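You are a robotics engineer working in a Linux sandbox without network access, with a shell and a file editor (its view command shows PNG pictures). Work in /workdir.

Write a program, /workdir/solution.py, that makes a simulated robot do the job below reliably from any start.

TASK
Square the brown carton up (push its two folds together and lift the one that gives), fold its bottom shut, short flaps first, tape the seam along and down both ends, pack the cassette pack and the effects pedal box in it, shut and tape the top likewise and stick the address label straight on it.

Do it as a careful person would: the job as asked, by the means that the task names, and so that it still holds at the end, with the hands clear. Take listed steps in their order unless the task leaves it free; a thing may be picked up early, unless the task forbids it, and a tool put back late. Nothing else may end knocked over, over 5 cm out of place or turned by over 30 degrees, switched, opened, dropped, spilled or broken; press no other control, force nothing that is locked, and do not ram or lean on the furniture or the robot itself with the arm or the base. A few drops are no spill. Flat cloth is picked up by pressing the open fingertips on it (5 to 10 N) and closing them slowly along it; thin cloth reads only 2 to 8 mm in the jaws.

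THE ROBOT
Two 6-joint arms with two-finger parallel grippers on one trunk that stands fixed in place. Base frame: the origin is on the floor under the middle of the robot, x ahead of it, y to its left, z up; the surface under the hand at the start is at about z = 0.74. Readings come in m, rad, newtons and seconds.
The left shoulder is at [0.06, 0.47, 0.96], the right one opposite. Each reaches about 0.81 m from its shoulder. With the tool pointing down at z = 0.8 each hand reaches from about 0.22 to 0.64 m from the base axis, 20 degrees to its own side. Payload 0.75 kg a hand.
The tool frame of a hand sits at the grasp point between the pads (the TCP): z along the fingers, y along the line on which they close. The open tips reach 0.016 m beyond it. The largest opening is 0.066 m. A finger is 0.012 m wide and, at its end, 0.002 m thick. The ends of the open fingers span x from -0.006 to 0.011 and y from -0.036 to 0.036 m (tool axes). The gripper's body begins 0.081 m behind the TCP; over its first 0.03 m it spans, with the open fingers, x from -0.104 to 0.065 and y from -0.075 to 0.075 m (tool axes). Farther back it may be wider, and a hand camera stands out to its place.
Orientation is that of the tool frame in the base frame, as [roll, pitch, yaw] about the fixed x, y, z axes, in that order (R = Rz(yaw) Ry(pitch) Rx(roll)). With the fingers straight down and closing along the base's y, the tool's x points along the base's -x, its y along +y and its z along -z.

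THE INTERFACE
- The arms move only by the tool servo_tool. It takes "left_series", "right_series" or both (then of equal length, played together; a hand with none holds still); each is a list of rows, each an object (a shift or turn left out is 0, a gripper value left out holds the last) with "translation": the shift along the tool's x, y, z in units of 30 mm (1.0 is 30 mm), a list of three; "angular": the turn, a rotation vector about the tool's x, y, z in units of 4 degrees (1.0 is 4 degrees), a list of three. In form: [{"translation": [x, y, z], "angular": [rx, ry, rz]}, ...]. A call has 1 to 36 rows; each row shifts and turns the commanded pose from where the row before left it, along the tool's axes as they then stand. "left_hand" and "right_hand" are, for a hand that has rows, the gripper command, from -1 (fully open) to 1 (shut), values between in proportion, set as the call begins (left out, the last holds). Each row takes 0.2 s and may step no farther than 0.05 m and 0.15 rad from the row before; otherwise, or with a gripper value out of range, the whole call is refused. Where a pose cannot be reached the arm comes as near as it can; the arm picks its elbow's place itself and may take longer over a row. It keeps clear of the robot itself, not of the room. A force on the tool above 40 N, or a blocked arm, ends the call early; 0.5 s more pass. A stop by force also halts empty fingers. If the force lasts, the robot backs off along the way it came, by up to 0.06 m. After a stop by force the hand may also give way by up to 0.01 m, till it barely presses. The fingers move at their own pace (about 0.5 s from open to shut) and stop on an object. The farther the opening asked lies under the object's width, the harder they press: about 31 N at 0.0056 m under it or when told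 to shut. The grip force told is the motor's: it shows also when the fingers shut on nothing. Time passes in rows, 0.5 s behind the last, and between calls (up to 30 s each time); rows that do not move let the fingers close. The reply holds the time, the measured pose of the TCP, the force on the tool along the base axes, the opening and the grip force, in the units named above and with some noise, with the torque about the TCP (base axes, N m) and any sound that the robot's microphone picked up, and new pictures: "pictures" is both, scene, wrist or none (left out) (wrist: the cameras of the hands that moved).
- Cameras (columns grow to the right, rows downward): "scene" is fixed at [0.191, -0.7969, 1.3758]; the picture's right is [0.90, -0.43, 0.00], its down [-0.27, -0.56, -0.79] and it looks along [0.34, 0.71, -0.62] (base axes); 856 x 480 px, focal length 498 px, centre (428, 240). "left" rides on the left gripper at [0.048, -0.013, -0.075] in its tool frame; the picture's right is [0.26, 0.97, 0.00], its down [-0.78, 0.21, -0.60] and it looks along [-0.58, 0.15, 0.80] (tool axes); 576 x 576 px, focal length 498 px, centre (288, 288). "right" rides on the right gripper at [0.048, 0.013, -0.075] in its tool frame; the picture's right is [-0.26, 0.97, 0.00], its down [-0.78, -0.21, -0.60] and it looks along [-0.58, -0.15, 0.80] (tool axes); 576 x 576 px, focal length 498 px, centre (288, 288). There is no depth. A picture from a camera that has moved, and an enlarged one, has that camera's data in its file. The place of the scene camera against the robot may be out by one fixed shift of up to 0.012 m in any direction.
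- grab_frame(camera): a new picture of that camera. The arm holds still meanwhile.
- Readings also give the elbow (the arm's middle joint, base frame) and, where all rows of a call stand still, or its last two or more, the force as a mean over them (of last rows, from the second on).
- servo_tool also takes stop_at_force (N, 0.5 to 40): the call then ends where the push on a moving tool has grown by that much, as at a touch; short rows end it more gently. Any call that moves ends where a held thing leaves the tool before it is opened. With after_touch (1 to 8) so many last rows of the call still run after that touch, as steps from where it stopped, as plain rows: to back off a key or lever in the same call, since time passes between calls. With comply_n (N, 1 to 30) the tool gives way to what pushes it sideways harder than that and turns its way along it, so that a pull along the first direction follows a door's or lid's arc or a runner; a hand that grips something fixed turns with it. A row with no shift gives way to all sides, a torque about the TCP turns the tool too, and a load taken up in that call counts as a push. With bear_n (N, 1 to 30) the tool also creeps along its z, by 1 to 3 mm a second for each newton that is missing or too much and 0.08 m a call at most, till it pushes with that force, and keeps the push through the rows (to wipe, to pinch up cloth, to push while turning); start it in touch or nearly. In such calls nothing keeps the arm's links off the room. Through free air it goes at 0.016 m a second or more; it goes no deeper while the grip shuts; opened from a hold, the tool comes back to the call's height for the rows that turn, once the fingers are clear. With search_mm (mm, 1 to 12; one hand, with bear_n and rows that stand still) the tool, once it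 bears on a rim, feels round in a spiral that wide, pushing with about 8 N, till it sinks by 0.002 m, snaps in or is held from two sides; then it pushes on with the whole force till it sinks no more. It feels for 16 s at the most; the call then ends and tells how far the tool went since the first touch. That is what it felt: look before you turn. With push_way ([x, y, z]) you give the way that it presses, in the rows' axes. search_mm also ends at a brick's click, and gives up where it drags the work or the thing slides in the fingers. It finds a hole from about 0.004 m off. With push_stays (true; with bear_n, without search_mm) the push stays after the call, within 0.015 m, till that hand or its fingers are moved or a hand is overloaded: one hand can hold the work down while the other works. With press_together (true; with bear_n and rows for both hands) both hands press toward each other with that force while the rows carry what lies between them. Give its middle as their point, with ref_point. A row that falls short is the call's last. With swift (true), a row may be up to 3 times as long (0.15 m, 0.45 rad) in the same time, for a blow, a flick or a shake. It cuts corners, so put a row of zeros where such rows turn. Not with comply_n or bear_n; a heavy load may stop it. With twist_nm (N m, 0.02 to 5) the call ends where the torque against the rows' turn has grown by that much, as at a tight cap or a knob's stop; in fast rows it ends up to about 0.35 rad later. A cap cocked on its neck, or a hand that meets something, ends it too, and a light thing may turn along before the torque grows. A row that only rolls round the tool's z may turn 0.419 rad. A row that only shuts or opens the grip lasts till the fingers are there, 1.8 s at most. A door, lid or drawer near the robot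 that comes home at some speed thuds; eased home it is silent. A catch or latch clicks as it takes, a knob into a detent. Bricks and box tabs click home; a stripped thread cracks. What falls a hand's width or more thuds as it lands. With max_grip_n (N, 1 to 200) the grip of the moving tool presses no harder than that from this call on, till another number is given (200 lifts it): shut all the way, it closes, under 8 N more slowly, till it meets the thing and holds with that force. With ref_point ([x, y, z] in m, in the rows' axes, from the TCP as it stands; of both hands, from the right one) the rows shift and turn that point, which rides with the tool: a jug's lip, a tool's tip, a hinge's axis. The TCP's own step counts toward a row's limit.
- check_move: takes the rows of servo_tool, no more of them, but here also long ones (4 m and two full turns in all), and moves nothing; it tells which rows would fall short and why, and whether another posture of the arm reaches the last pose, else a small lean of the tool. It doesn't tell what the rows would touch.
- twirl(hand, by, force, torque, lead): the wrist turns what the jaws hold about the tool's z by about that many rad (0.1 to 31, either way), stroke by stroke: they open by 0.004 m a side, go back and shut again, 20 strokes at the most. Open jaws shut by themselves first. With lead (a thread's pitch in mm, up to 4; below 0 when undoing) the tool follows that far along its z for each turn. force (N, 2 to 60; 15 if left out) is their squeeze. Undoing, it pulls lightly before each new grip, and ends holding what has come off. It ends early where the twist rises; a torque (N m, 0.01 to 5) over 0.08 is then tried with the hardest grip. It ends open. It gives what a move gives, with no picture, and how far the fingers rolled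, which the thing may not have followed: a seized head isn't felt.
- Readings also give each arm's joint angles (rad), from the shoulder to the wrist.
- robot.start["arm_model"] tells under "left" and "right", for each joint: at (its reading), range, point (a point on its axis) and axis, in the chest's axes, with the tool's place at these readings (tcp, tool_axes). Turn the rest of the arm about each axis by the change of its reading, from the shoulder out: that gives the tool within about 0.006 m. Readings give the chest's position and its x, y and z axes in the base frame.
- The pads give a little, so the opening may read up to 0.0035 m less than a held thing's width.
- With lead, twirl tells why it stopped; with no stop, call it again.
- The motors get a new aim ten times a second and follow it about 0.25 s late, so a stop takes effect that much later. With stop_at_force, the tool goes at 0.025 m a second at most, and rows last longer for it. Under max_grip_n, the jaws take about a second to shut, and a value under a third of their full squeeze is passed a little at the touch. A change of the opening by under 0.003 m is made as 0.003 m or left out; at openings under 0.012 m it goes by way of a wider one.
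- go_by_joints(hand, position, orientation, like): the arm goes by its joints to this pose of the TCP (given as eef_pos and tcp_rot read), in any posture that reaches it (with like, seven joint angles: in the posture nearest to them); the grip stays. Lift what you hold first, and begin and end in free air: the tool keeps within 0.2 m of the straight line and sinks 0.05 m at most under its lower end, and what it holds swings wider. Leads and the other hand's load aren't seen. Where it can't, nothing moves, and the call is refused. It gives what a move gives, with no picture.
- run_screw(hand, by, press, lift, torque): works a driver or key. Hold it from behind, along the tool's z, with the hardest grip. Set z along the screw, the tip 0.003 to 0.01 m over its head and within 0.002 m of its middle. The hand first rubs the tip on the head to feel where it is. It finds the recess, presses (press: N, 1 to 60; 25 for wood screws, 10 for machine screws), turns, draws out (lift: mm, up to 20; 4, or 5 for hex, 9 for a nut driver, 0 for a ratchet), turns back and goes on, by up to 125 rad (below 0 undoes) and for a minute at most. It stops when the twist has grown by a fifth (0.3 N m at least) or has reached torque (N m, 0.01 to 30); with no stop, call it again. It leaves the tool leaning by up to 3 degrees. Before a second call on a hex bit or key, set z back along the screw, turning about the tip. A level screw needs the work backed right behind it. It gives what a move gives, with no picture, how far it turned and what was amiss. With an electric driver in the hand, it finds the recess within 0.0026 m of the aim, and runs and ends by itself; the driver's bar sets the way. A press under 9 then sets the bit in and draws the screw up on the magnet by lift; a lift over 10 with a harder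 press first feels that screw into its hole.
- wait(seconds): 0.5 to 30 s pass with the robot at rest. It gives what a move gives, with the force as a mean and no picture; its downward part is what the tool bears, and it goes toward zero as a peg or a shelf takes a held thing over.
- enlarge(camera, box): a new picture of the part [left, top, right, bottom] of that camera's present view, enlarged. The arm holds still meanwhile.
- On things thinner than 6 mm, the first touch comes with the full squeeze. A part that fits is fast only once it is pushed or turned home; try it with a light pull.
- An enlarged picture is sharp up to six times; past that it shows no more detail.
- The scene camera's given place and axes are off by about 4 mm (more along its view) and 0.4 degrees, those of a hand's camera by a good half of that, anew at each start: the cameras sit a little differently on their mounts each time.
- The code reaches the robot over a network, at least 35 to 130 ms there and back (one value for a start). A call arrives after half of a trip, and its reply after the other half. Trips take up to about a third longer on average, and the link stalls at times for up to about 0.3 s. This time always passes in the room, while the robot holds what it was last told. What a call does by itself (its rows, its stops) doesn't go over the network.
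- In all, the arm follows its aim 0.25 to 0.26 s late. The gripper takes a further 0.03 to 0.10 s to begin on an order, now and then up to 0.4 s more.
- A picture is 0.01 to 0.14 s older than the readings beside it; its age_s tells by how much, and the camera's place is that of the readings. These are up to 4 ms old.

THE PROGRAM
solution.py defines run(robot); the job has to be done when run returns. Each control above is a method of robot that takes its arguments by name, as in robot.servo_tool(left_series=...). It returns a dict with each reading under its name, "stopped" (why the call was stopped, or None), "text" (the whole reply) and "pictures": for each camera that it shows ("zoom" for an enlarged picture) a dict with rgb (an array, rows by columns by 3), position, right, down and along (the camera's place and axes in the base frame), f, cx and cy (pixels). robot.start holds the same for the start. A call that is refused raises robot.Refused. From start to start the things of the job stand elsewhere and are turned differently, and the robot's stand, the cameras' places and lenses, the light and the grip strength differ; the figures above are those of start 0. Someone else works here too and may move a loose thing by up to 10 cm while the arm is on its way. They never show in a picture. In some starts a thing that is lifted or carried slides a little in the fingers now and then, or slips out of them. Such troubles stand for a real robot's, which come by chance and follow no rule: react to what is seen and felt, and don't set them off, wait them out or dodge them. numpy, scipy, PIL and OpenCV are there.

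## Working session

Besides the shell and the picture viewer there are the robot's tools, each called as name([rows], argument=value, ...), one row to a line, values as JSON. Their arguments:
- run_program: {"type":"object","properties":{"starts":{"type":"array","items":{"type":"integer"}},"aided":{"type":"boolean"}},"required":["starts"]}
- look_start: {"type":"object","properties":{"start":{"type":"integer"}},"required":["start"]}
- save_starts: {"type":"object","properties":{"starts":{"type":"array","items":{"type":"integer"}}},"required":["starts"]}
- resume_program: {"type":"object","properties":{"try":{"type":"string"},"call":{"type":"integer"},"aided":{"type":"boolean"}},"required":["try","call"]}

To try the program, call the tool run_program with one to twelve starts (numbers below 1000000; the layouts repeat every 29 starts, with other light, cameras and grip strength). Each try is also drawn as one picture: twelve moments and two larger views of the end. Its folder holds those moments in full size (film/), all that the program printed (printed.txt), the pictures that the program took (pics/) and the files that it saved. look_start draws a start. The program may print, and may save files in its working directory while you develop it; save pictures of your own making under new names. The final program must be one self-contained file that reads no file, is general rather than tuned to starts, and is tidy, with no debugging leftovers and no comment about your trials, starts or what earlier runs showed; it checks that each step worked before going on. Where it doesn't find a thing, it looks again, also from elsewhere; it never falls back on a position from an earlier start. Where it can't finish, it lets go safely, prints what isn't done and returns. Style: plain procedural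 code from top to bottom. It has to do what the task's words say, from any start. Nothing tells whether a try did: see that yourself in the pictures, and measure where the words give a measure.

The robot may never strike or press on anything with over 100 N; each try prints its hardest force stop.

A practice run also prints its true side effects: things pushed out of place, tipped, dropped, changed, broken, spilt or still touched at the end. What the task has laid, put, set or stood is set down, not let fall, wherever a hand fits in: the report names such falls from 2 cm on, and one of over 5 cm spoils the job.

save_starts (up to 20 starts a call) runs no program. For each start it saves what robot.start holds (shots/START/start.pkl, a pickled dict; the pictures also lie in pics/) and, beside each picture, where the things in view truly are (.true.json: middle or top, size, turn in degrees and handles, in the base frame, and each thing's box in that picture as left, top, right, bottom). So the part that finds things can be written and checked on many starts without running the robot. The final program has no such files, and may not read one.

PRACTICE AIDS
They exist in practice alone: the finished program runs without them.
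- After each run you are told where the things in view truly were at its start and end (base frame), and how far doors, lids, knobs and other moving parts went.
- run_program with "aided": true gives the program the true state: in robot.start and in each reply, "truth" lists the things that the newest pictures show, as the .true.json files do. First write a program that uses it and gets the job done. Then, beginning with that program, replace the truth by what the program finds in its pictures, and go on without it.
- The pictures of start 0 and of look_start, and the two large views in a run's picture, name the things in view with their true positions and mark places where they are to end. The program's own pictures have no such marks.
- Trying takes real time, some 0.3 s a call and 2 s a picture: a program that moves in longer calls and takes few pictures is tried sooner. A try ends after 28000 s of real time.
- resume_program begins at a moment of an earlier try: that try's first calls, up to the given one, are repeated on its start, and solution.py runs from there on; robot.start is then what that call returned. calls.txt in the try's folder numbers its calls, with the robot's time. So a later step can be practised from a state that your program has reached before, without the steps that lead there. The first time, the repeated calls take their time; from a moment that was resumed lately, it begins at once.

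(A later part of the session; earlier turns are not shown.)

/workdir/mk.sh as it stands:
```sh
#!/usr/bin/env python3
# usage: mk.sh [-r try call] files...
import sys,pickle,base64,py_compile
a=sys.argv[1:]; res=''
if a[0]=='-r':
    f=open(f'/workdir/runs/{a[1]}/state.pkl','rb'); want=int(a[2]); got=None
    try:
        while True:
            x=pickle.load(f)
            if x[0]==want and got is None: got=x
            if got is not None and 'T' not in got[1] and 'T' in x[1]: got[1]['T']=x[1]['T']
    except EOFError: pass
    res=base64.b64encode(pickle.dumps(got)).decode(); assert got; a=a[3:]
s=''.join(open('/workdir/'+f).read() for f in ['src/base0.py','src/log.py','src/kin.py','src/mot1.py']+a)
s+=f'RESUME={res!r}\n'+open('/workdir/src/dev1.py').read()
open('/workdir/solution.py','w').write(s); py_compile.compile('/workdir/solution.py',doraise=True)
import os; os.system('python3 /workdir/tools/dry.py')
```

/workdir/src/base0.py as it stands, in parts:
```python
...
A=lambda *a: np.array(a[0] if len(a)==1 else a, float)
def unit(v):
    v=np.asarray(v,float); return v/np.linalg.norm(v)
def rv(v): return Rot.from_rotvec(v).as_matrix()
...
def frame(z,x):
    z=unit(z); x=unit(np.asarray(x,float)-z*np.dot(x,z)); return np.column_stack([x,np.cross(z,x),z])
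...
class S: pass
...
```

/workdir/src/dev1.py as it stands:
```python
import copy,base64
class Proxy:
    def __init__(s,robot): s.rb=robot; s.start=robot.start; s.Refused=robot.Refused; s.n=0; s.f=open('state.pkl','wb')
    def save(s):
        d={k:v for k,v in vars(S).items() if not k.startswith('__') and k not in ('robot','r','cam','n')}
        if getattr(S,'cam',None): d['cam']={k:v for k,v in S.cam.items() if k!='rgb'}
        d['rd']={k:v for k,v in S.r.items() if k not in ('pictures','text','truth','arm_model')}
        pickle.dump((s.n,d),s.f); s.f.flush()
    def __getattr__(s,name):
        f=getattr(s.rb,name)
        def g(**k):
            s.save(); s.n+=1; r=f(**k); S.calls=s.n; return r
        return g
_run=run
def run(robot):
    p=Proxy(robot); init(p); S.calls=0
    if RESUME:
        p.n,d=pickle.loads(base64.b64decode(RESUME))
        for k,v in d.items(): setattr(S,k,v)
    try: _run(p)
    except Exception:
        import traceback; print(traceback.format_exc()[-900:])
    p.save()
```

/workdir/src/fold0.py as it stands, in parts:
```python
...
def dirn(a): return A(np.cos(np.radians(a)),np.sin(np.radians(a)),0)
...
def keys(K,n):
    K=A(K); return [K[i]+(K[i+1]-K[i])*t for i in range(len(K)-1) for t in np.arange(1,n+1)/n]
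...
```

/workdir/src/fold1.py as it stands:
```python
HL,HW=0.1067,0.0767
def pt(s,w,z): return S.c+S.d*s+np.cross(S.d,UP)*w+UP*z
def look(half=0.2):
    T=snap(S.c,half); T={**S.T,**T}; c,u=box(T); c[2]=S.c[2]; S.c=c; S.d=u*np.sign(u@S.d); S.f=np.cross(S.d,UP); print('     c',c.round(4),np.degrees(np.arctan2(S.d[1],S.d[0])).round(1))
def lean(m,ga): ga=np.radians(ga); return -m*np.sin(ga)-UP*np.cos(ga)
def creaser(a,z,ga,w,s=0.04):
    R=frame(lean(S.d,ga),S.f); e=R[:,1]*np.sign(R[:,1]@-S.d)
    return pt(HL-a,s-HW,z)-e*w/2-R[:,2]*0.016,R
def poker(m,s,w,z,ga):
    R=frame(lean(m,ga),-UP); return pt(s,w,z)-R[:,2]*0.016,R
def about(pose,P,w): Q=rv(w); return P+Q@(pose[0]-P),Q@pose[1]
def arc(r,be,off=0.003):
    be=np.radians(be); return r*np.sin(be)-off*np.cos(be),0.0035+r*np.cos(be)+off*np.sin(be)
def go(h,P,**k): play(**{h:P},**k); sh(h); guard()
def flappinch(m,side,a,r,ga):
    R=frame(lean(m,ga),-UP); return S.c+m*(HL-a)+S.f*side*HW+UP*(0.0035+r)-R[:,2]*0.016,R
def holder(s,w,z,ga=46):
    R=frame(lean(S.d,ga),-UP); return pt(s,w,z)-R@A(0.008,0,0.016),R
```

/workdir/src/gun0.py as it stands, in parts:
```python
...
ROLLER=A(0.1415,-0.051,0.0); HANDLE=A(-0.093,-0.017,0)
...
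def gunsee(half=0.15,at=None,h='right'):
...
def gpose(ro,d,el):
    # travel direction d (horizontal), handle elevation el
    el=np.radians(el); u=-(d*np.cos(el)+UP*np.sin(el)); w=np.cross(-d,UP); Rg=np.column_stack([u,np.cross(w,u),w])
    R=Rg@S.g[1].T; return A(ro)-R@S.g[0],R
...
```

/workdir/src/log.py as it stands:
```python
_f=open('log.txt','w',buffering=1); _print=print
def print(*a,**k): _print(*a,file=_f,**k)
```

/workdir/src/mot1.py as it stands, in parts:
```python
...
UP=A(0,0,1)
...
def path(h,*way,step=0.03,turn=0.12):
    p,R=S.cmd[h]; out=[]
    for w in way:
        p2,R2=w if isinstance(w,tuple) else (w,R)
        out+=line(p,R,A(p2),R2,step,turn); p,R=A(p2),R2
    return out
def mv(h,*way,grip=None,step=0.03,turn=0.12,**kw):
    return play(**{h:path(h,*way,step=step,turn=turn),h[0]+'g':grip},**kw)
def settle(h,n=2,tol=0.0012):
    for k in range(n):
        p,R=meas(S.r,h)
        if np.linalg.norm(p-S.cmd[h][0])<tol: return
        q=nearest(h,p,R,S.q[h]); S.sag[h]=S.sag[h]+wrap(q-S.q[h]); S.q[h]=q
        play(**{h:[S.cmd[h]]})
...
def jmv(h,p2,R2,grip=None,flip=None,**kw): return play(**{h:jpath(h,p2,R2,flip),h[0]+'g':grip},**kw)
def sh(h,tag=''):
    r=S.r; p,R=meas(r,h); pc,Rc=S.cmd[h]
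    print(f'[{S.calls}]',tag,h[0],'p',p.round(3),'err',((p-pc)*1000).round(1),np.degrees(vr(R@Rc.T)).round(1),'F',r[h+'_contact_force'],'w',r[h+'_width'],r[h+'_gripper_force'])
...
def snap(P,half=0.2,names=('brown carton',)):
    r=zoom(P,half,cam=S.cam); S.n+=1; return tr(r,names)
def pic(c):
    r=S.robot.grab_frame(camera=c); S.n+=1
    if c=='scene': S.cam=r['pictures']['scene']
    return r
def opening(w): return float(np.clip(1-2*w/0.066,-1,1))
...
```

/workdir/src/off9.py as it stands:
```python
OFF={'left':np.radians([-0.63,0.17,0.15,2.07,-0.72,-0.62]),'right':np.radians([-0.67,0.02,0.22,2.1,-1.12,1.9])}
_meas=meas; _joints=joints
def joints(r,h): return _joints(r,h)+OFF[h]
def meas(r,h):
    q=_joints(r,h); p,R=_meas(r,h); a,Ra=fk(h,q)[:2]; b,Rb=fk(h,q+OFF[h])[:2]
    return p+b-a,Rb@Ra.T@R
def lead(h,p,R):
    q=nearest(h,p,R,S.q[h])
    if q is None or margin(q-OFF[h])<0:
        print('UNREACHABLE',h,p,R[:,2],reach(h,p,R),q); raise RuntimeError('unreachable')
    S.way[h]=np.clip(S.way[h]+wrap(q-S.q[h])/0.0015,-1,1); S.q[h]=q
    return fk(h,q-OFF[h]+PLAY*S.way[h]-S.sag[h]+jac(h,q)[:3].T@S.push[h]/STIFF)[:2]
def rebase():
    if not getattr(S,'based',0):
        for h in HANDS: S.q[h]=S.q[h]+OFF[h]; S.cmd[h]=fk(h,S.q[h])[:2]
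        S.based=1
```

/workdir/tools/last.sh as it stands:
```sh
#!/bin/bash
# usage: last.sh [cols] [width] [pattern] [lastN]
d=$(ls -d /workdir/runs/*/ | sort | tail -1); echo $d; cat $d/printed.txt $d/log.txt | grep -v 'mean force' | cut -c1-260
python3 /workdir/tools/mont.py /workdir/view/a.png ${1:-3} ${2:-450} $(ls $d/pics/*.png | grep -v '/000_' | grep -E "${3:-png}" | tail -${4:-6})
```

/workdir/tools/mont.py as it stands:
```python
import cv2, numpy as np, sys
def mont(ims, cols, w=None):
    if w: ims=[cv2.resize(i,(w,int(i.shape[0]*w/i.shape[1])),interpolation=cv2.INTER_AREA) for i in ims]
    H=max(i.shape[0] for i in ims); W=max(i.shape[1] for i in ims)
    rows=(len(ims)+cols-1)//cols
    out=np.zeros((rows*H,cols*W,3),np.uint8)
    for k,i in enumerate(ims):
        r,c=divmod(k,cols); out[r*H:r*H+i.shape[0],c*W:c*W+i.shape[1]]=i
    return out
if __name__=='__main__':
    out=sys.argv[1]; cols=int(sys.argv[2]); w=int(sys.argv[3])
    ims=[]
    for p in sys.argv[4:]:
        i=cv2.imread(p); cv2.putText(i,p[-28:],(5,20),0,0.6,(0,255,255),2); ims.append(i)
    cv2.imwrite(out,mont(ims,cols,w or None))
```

View /workdir/view/a.png

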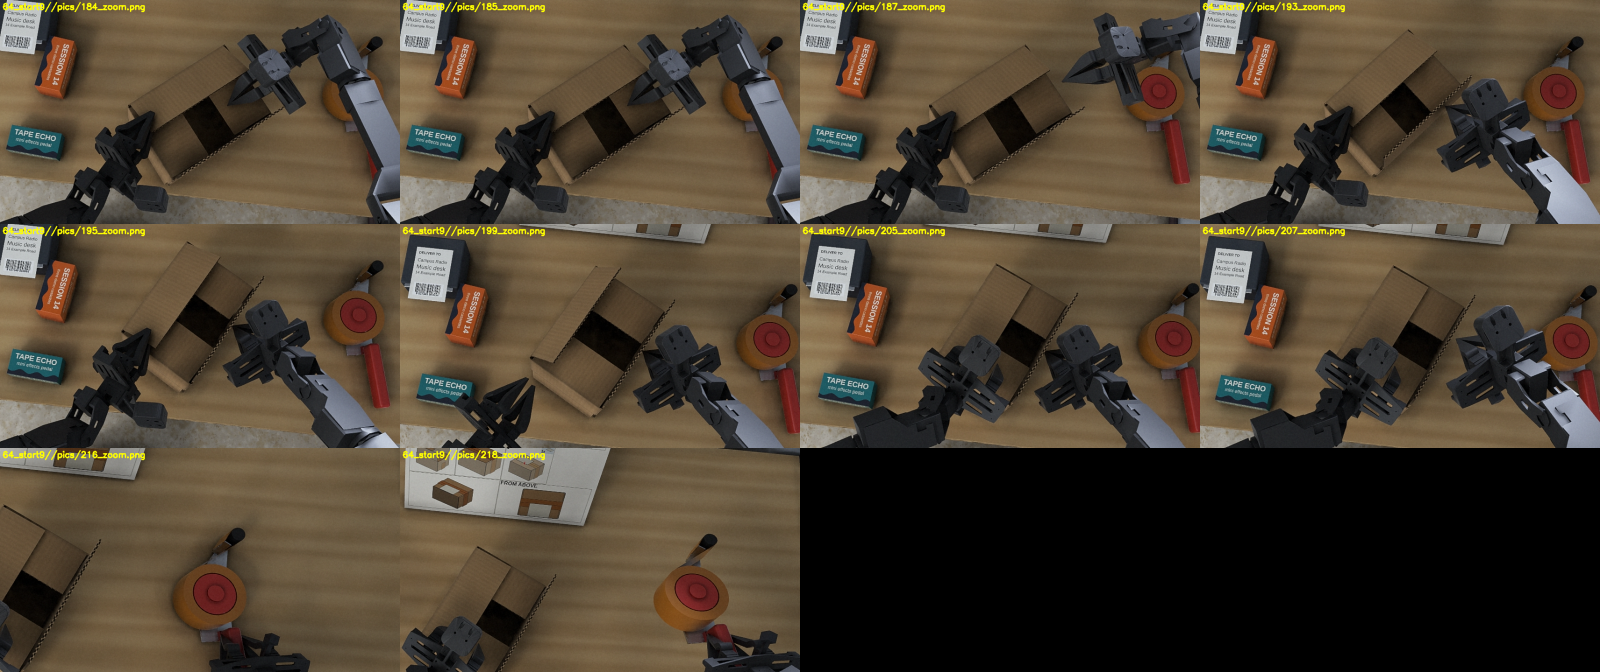

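```bash
cd /workdir; cat > exp/f13.py <<'E'
def run(robot):
    look(); S.ang=dict(far=65)
    f=lambda a,z,w=-0.015:poker(unit(-S.d-S.f*np.clip((0.045-a)*7,0,0.6)),a-HL,w,z,50)
    go('right',[f(*k) for k in keys([(0.055,-0.015),(0.05,0.005),(0.03,0.02),(-0.005,0.04)],3)])
    mv('right',poker(unit(-S.d-0.6*S.f),-HL-0.025,-0.04,0.06,55),flappinch(-S.d,-1,-0.015,0.06,58),grip=opening(0.04)); settle('right')
    mv('right',flappinch(-S.d,-1,0.035,0.045,60),step=0.01); mv('right',S.cmd['right'][0],grip=1); mv('right',S.cmd['right'][0]-UP*0.005); sh('right'); look()
    P0=S.cmd['right']
    go('right',[about(P0,pt(0,-HW,0.0035-0.005),S.d*np.radians(b)) for b in range(5,61,5)]); look(); print(np.degrees(S.q['right']).round())
    P0=S.cmd['left']
    go('left',[about(P0,pt(0,HW,0.0035-0.008),S.d*np.radians(b)) for b in range(5,26,5)])
    p,R=S.cmd['left']; mv('left',p+UP*0.004,grip=opening(0.018)); mv('left',p-R[:,2]*0.07,step=0.012); look(); S.ang=dict(A=90)
    jmv('left',*holder(0.13,0.02,0.1),grip=-1,flip=0); mv('left',holder(0.06,0.014,0.075)); settle('left')
    go('left',path('left',holder(0.06,0.012,0.05),holder(0.06,0,0.028),step=0.005)); look()
    p,R=S.cmd['right']; mv('right',p+UP*0.005,grip=opening(0.012)); mv('right',p+UP*0.005-R[:,2]*0.06,step=0.012); look()
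    go('left',path('left',holder(0.06,0,-0.016),step=0.005),lg=opening(0.05)); look()
    mv('right',S.cmd['right'][0]+A(-0.05,-0.05,0.08)); look()
    u=dirn(10); v=np.cross(UP,u); gc=A(0.529,-0.486,0.769)
    R=frame(lean(-u,40),u); p=gc-u*0.043-v*0.017; p[2]=0.765; S.ang=None
    jmv('right',p+UP*0.12,R,grip=opening(0.05)); print(np.degrees(S.q['right']).round())
    mv('right',p+UP*0.04,step=0.015); settle('right'); mv('right',p,step=0.01); settle('right'); mv('right',p,p,p,grip=1); sh('right'); print(np.degrees(S.q['right']).round())
    Rg=np.column_stack([u,v,UP]); S.g=(R.T@(gc+Rg@ROLLER-p),R.T@Rg)
    mv('right',p+UP*0.1,p+UP*0.2,step=0.01); sh('right'); gunsee(0.2); print(np.degrees(S.q['right']).round())
    S.armed=1; S.ang=dict(A=90)
    jmv('right',*gpose(pt(-0.17,0,0.03),S.d,80)); gunsee(0.2); print(np.degrees(S.q['right']).round()); pic('right'); pic('left')
E
./mk.sh -r 063_start9 154 src/off9.py src/fold0.py src/fold1.py src/gun0.py exp/f13.py | cut -c1-300
```

```text
  near go('right',[f(*k) for k in keys([(0.055,-0.015),(0 | Rf-/far:1
DRY FAIL ['UNREACHABLE right [ 0.4769 -0.2301  0.9549] [-0.7679  0.4925 -0.4096] 0.013359601261751286 [ 0.2433  1.0367  0.6167  0.9643  2.2027 -1.3474]']
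     c [ 0.459  -0.1345  0.913 ] 129.0
     c [ 0.459  -0.1345  0.913 ] 129.0
  File "<string>", line 366, in run
  File "<string>", line 329, in run
    return _play(left,right,lg,rg,**kw)
RuntimeError: unreachable
```

```bash
cd /workdir; cat > exp/f14.py <<'E'
def swing(side,b0,b1,drop=0.006):
    P0=S.cmd['left']; n=int(np.ceil(abs(b1-b0)/5))
    go('left',[about(P0,pt(0,side*HW,0.0035-drop),-side*S.d*np.radians((b1-b0)*k/n)) for k in range(1,n+1)])
def take(side):
    jmv('left',*flappinch(S.d,side,-0.05,0.075,80),grip=opening(0.04),flip=1); mv('left',flappinch(S.d,side,-0.012,0.064,80)); settle('left'); print(np.degrees(S.q['left']).round())
    mv('left',flappinch(S.d,side,0.03,0.057,80),step=0.01); mv('left',S.cmd['left'][0],grip=1); sh('left')
def leave(side):
    S.robot.wait(seconds=8); snap(S.c); swing(side,76,48); p,R=S.cmd['left']; mv('left',p+UP*0.005,grip=opening(0.018)); mv('left',p+UP*0.005-R[:,2]*0.07,step=0.012); look()
def run(robot):
    mv('left',creaser(-0.05,0.09,45,0.055)); S.ang=dict(B=0,near=0)
    take(1); S.ang=None
    p,R=S.cmd['right']; mv('right',(p+UP*0.01-S.f*0.005,rv(np.cross(UP,S.f)*-0.08)@R),step=0.004); mv('right',S.cmd['right'][0],grip=0); mv('right',S.cmd['right'][0]+UP*0.11)
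    mv('left',S.cmd['left'][0]-UP*0.006,step=0.004); look(); S.ang=dict(near=0,far=0)
    f=lambda a,z,w=-0.012:poker(unit(-S.d-S.f*np.clip((0.045-a)*7,0,0.6)),a-HL,w,z,50)
    jmv('right',*f(-0.05,0.11),grip=1); mv('right',f(-0.02,0.062)); settle('right')
    go('right',[f(*k) for k in keys([(-0.02,0.062),(0.005,0.062),(0.025,0.057),(0.045,0.038),(0.055,0.01),(0.055,-0.01)],4)]); look(); S.ang=dict(near=0)
    swing(1,0,45)
    go('right',[f(*k) for k in keys([(0.055,-0.01),(0.05,0.005),(0.03,0.02),(-0.005,0.04)],3)]); mv('right',S.cmd['right'][0]+A(0,-0.08,0.03),S.cmd['right'][0]+A(-0.1,-0.15,0.05))
    swing(1,45,76); leave(1); S.ang=dict(far=45)
    take(-1); mv('left',S.cmd['left'][0]-UP*0.006,step=0.004); swing(-1,0,76); leave(-1); S.ang=dict(A=90)
    jmv('left',*holder(0.13,0.0,0.11),grip=-1,flip=0); mv('left',holder(0.06,0.0,0.07)); settle('left')
    go('left',path('left',holder(0.06,0,0.02),step=0.008)); look()
    go('left',path('left',holder(0.06,0,-0.018),step=0.005),lg=opening(0.05)); look()
    u=dirn(10); v=np.cross(UP,u); gc=A(0.529,-0.486,0.769)
    R=frame(lean(-u,40),u); p=gc-u*0.043-v*0.017; p[2]=0.765; S.ang=None
    jmv('right',p+UP*0.12,R,grip=opening(0.05))
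    mv('right',p+UP*0.04,step=0.015); settle('right'); mv('right',p,step=0.01); settle('right'); mv('right',p,p,p,grip=1); sh('right')
    Rg=np.column_stack([u,v,UP]); S.g=(R.T@(gc+Rg@ROLLER-p),R.T@Rg)
    mv('right',p+UP*0.1,p+UP*0.2,step=0.01); gunsee(0.2)
    S.armed=1; S.ang=dict(A=90)
    jmv('right',*gpose(pt(-0.17,0,0.03),S.d,80)); gunsee(0.2); print(np.degrees(S.q['right']).round()); pic('right'); pic('left')
E
./mk.sh -r 063_start9 131 src/off9.py src/fold0.py src/fold1.py src/gun0.py exp/f14.py | cut -c1-300
```

```text
  near go('right',[f(*k) for k in keys([(-0.02,0.062),(0. | Rbody/near:1 Rf-/wB:4 Rf+/wB:4
  near go('right',[f(*k) for k in keys([(0.055,-0.01),(0. | Rbody/near:3
  near swing(1,45,76); leave(1); S.ang=dict(far=45) | Lf-tip/wA:1
  near swing(1,45,76); leave(1); S.ang=dict(far=45) | Lf-tip/wA:0
  near take(-1); mv('left',S.cmd['left'][0]-UP*0.006,step | Lf+tip/wA:0
  near take(-1); mv('left',S.cmd['left'][0]-UP*0.006,step | Lf+tip/wA:0
  near go('left',path('left',holder(0.06,0,-0.018),step=0 | Lf+/A:2 Lf-/A:2
dry ok
[-50.  21. 111.   0. -32.  -0.] [-71.  25. 103. -40. -35.  30.] [  19.    9.   79. -165.  -43.  148.]
```

```bash
cd /workdir; sed -i "s/jmv('right',p+UP\*0.12,R,grip=opening(0.05))/jmv('right',p+UP*0.12,R,grip=opening(0.05),flip=0)/; s/S.d,80)); gunsee/S.d,80),flip=0); gunsee/" exp/f14.py; ./mk.sh -r 063_start9 131 src/off9.py src/fold0.py src/fold1.py src/gun0.py exp/f14.py | cut -c1-300 | tail -2
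```

```text
dry ok
[-50.  21. 111.   0. -32.  -0.] [-71.  25. 103. -40. -35.  30.] [ 19.   9.  79.  15.  43. -32.]
```

resume_program(try="063_start9", call=131, aided=true)

```text
start 9: the program ran to its end; ended at 435 s after 61 calls; force stops 0; side effects: post carton back bottom is still touched; post carton front bottom is still touched; post gun is still touched; picture: runs/065_start9/film.png
truly, at the start (base frame, m): brown carton middle [0.49, -0.055, 0.742], turned -90.0 degrees; cassette pack middle [0.548, 0.108, 0.775], turned 164.0 degrees; brown carton inside top [0.445, -0.055, 0.818], turned -90.0 degrees; effects pedal box middle [0.387, 0.18, 0.764], turned -94.0 degrees; address label middle [0.62, 0.24, 0.815], turned -90.0 degrees; brown carton back bottom flap middle [0.401, -0.205, 0.751], turned to 0.0 degrees (shut 90.0, open 0.0); brown carton front bottom flap middle [0.401, -0.055, 0.742], turned to 0.0 degrees (shut 90.0, open 0.0); brown carton back wall middle [0.49, -0.205, 0.751], turned to 178.0 degrees (shut 90.0, open 0.0); brown carton left bottom flap middle [0.405, -0.025, 0.748], turned to 0.0 degrees (shut 90.0, open 0.0); brown carton left wall middle [0.49, -0.025, 0.748], turned to 2.0 degrees (shut 90.0, open 0.0); brown carton back top flap middle [0.579, -0.205, 0.751], turned to 0.0 degrees (shut 90.0, open 0.0); brown carton front top flap middle [0.579, -0.055, 0.742], turned to 0.0 degrees (shut 90.0, open 0.0); brown carton left top flap middle [0.575, -0.025, 0.748], turned to 0.0 degrees (shut 90.0, open 0.0); label feeder middle [0.646, 0.24, 0.777], turned -90.0 degrees; red tape gun middle [0.529, -0.486, 0.769], turned 10.0 degrees
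truly, at the end (base frame, m): brown carton middle [0.519, -0.09, 0.866], turned 129.0 degrees; cassette pack middle [0.551, 0.159, 0.775], turned 172.0 degrees; brown carton inside top [0.459, -0.139, 0.911], turned 129.0 degrees; effects pedal box middle [0.387, 0.18, 0.764], turned -94.0 degrees; address label middle [0.62, 0.24, 0.815], turned -90.0 degrees; brown carton right bottom flap middle [0.414, -0.085, 0.913], turned to 90.0 degrees (shut 90.0, open 0.0); brown carton back bottom flap middle [0.427, -0.16, 0.917], turned to 90.3 degrees (shut 90.0, open 0.0); red tape gun middle [0.582, -0.289, 1.092], turned -34.0 degrees; brown carton front bottom flap middle [0.489, -0.114, 0.917], turned to 90.3 degrees (shut 90.0, open 0.0); brown carton right wall middle [0.39, -0.054, 0.866], turned to 88.4 degrees (shut 90.0, open 0.0); brown carton back wall middle [0.397, -0.184, 0.866], turned to 91.6 degrees (shut 90.0, open 0.0); brown carton left bottom flap middle [0.502, -0.19, 0.913], turned to 90.0 degrees (shut 90.0, open 0.0); brown carton left wall middle [0.525, -0.22, 0.866], turned to 88.4 degrees (shut 90.0, open 0.0); brown carton back top flap middle [0.397, -0.184, 0.778], turned to 0.4 degrees (shut 90.0, open 0.0); label feeder middle [0.646, 0.24, 0.777], turned -90.0 degrees
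truly, parts that move: brown carton back bottom flap turns from 90 (shut) to 0 (open) degrees: 0 at the start, -1.2 to 90.3 on the way, 90.3 at the end; brown carton front bottom flap turns from 90 (shut) to 0 (open) degrees: 0 at the start, -0.6 to 90.3 on the way, 90.3 at the end; brown carton back wall turns from 90 (shut) to 0 (open) degrees: 178 at the start, 91.4 to 178 on the way, 91.6 at the end; brown carton left bottom flap turns from 90 (shut) to 0 (open) degrees: 0 at the start, 0 to 107.4 on the way, 90 at the end; brown carton left wall turns from 90 (shut) to 0 (open) degrees: 2 at the start, 2 to 88.6 on the way, 88.4 at the end; brown carton back top flap turns from 90 (shut) to 0 (open) degrees: 0 at the start, -2.5 to 0.4 on the way, 0.4 at the end; brown carton front top flap turns from 90 (shut) to 0 (open) degrees: 0 at the start, 0 to 1.8 on the way, 0.8 at the end; brown carton left top flap turns from 90 (shut) to 0 (open) degrees: 0 at the start, 0 to 1.3 on the way, 1.3 at the end
```

```bash
cd /workdir; tools/last.sh 4 400 png 12 | sed 's/brown carton \[[^]]*\]//; s/bt=[-0-9]* //; s/ft=[-0-9]* //; s/lt=[-0-9]* //; s/rt=[-0-9]* //; s/[lr]w=[-0-9]* //g'
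```

```text
/workdir/runs/065_start9/
[-50.  21. 111.   0. -32.  -0.]
[138]  l p [ 0.464 -0.009  0.976] err [ 1.1  0.7 -0.3] [0.2 0.2 0.3] F [-5.4, 7.3, 2.1] w 0.0024 33.4
   T[143]:  yaw 130.0 tilt 90 | bb=-1 bw=93 fb=-0 lb=0 rb=101 
     c [ 0.463  -0.1355  0.913 ] 130.0
[147]  r p [ 0.492 -0.189  0.916] err [-2.8  3.3  2.7] [ 0.2 -0.7  0. ] F [1.2, 0.6, 4.6] w 0.0 26.0
   T[148]:  yaw 129.0 tilt 90 | bb=-1 bw=93 fb=-0 lb=106 rb=84 
     c [ 0.4595 -0.135   0.913 ] 129.0
[149]  l p [ 0.429 -0.038  0.961] err [-0.6 -0.7  4.2] [-1.1  0.7  0.2] F [-4.7, 5.2, 5.8] w 0.0026 32.9
[150]  r p [ 0.522 -0.241  0.96 ] err [-2.5  0.3 -2.8] [ 0.2 -0.1  0.2] F [9.6, 1.7, -0.8] w 0.0 25.9
[152]  l p [ 0.416 -0.048  0.933] err [0.4 0.5 2.8] [-0.6  0.3  0.6] F [-2.3, 4.3, 3.9] w 0.0026 33.4
   T[154]:  yaw 130.0 tilt 90 | bb=-1 bw=93 fb=74 lb=89 rb=88 
[155]  l p [ 0.426 -0.041  0.956] err [-1.3 -2.1  2. ] [ 0.1 -0.4  0.1] F [2.6, -6.6, 0.7] w 0.0024 33.4
   T[158]:  yaw 130.0 tilt 90 | bb=-1 bw=92 fb=42 lb=88 rb=84 
     c [ 0.46   -0.1355  0.913 ] 130.0
[-72.  26. 102. -41. -35.  32.]
[163]  l p [ 0.342 -0.115  0.975] err [ 0.5 -1.4 -1.5] [-0.1  0.   0.1] F [-1.8, 4.3, 1.0] w 0.0024 33.0
[165]  l p [ 0.386 -0.08   0.934] err [-0.5 -3.7  9.4] [-0.6 -1.9 -0.1] F [-0.7, -0.8, 6.7] w 0.0026 32.6
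   T[167]:  yaw 129.0 tilt 90 | bb=72 bw=92 fb=41 lb=88 rb=89 
[168]  l p [ 0.376 -0.087  0.955] err [ 0.5 -1.7  4.7] [-0.7  0.1 -0.1] F [-1.5, 0.3, -0.5] w 0.0024 33.1
   T[171]:  yaw 129.0 tilt 90 | bb=42 bw=92 fb=41 lb=88 rb=88 
     c [ 0.458 -0.137  0.913] 129.0
[176]  l p [ 0.416 -0.088  0.965] err [-0.7 -2.6 15. ] [-1.2 -1.3 -0.5] F [1.3, -3.7, 8.3] w 0.066 0.1
   T[177]:  yaw 129.0 tilt 90 | bb=55 bw=92 fb=59 lb=88 rb=88 
     c [ 0.458 -0.137  0.913] 129.0
[178]  l p [ 0.417 -0.091  0.938] err [ 0.3 -5.5 25.9] [-2.4 -1.7 -0.5] F [1.8, -4.2, 12.3] w 0.0502 0.5
   T[179]:  yaw 129.0 tilt 90 | bb=88 bw=92 fb=88 lb=90 rb=90 
     c [ 0.458 -0.137  0.913] 129.0
[186]  r p [ 0.49  -0.509  0.766] err [0.5 1.  1.1] [0.2 0.  0.3] F [0.8, 0.0, 0.2] w 0.0218 33.0
   roller [ 0.678 -0.51   0.972] u [0.98 0.19 0.02] w [-0.02 -0.01  1.  ] in tool [141.  34. 117.] rot psi 40.8 yaw -0.3 roll -0.1
   roller [ 0.571 -0.265  0.944] u [ 0.15 -0.1  -0.98] w [-0.76 -0.65 -0.05] in tool [142.  33. 120.] rot psi 41.9 yaw -0.3 roll -0.6
[ 18.   7.  81.  14.  43. -31.]
```

View /workdir/view/a.png

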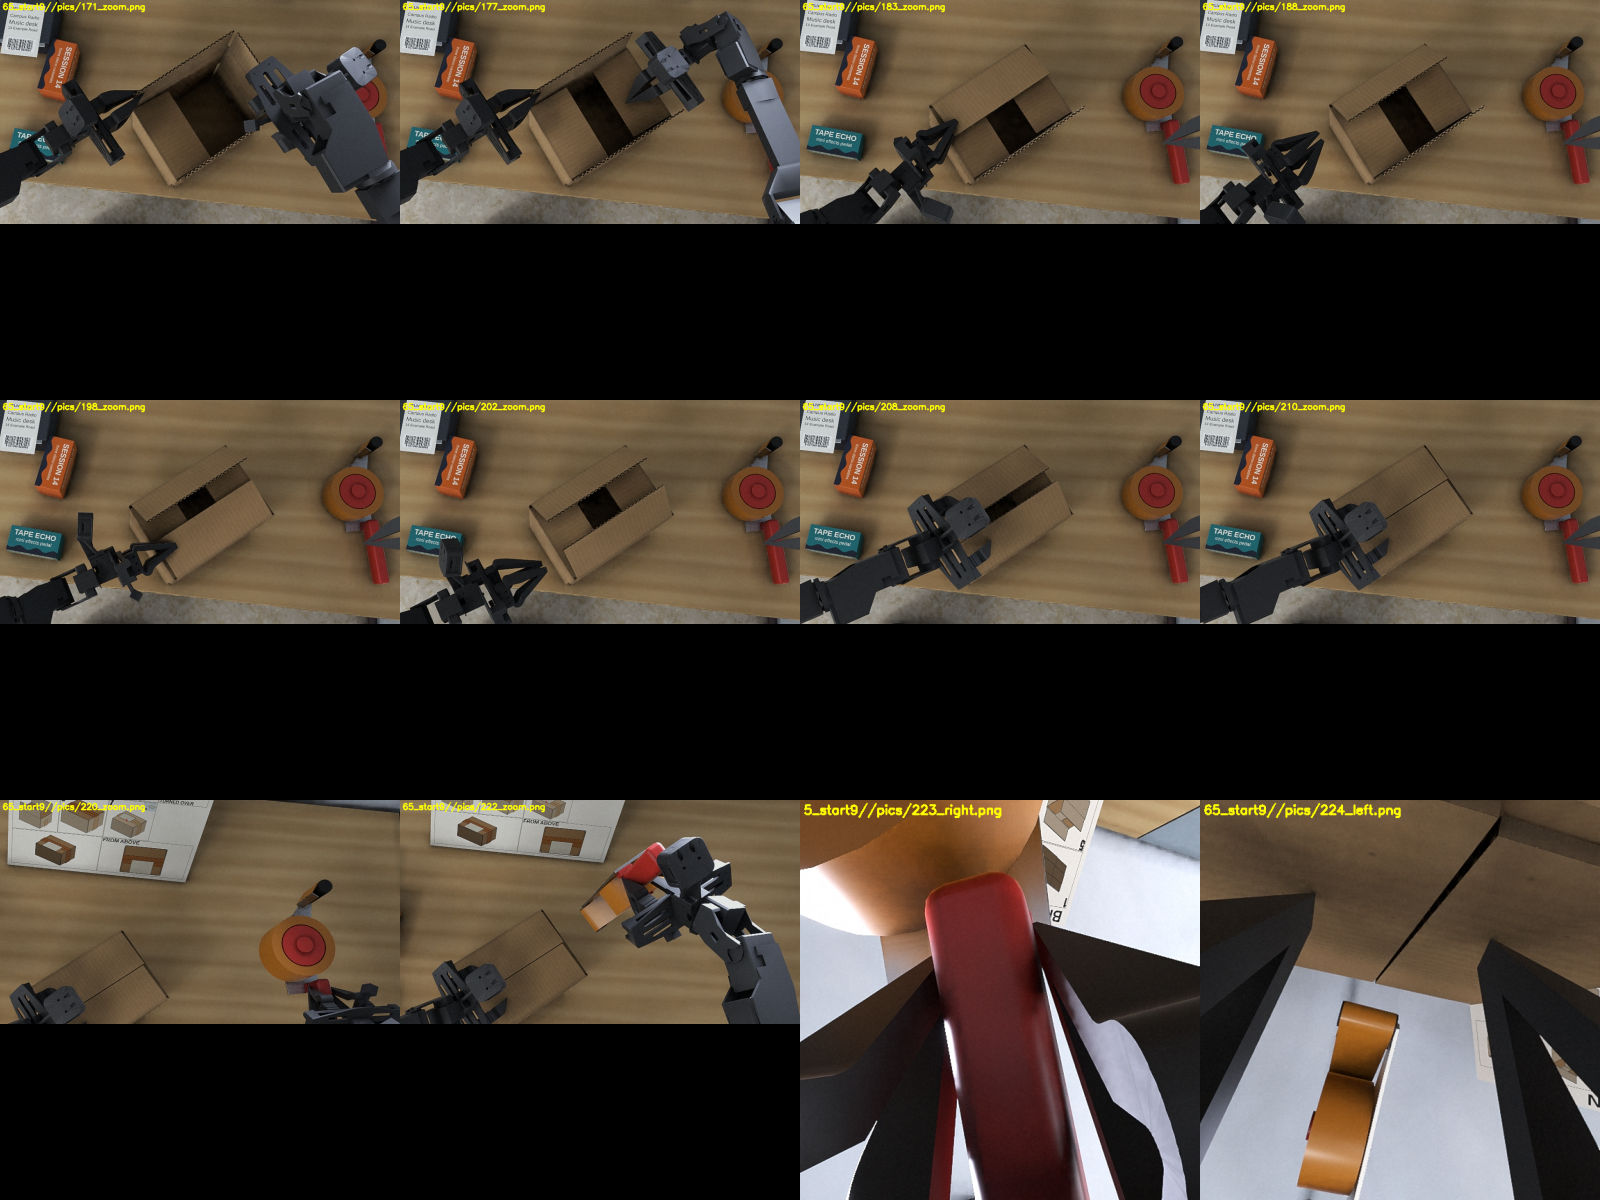

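```bash
cd /workdir; ls; ls src exp tools; ls runs | tail -10; cat mk.sh; tail -5 runs/065_start9/calls.txt
```

```text
__pycache__
exp
mk.sh
pics
runs
shots
solution.py
src
start0
tools
view
exp:
c1.py
c2.py
cal1.py
e1.py
e2.py
e3.py
e4.py
f1.py
f10.py
f11.py
f12.py
f13.py
f14.py
f2.py
f3.py
f4.py
f5.py
f6.py
f7.py
f8.py
f9.py
g1.py
g2.py
id1.py
id2.py
k1.py
p1.py
s1.py
s2.py
s3.py
t1.py
t2.py
t3.py
t4.py

src:
base0.py
clamp0.py
dev1.py
fold0.py
fold1.py
gun0.py
kin.py
log.py
mot0.py
mot1.py
off9.py

tools:
cal.py
cal2.py
cal3.py
coll.py
dev.py
dry.py
last.sh
mont.py
ov.py
plan.py
st.py
tplan.py
tplan2.py
056_start9
057_start9
058_start9
059_start9
060_start9
061_start9
062_start9
063_start9
064_start9
065_start9
#!/usr/bin/env python3
# usage: mk.sh [-r try call] files...
import sys,pickle,base64,py_compile
a=sys.argv[1:]; res=''
if a[0]=='-r':
    f=open(f'/workdir/runs/{a[1]}/state.pkl','rb'); want=int(a[2]); got=None
    try:
        while True:
            x=pickle.load(f)
            if x[0]==want and got is None: got=x
            if got is not None and 'T' not in got[1] and 'T' in x[1]: got[1]['T']=x[1]['T']
    except EOFError: pass
    res=base64.b64encode(pickle.dumps(got)).decode(); assert got; a=a[3:]
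s=''.join(open('/workdir/'+f).read() for f in ['src/base0.py','src/log.py','src/kin.py','src/mot1.py']+a)
s+=f'RESUME={res!r}\n'+open('/workdir/src/dev1.py').read()
open('/workdir/solution.py','w').write(s); py_compile.compile('/workdir/solution.py',doraise=True)
import os; os.system('python3 /workdir/tools/dry.py')
188 428.6 s enlarge
189 435.1 s servo_tool
190 435.2 s enlarge
191 435.3 s grab_frame
192 435.4 s grab_frame
```

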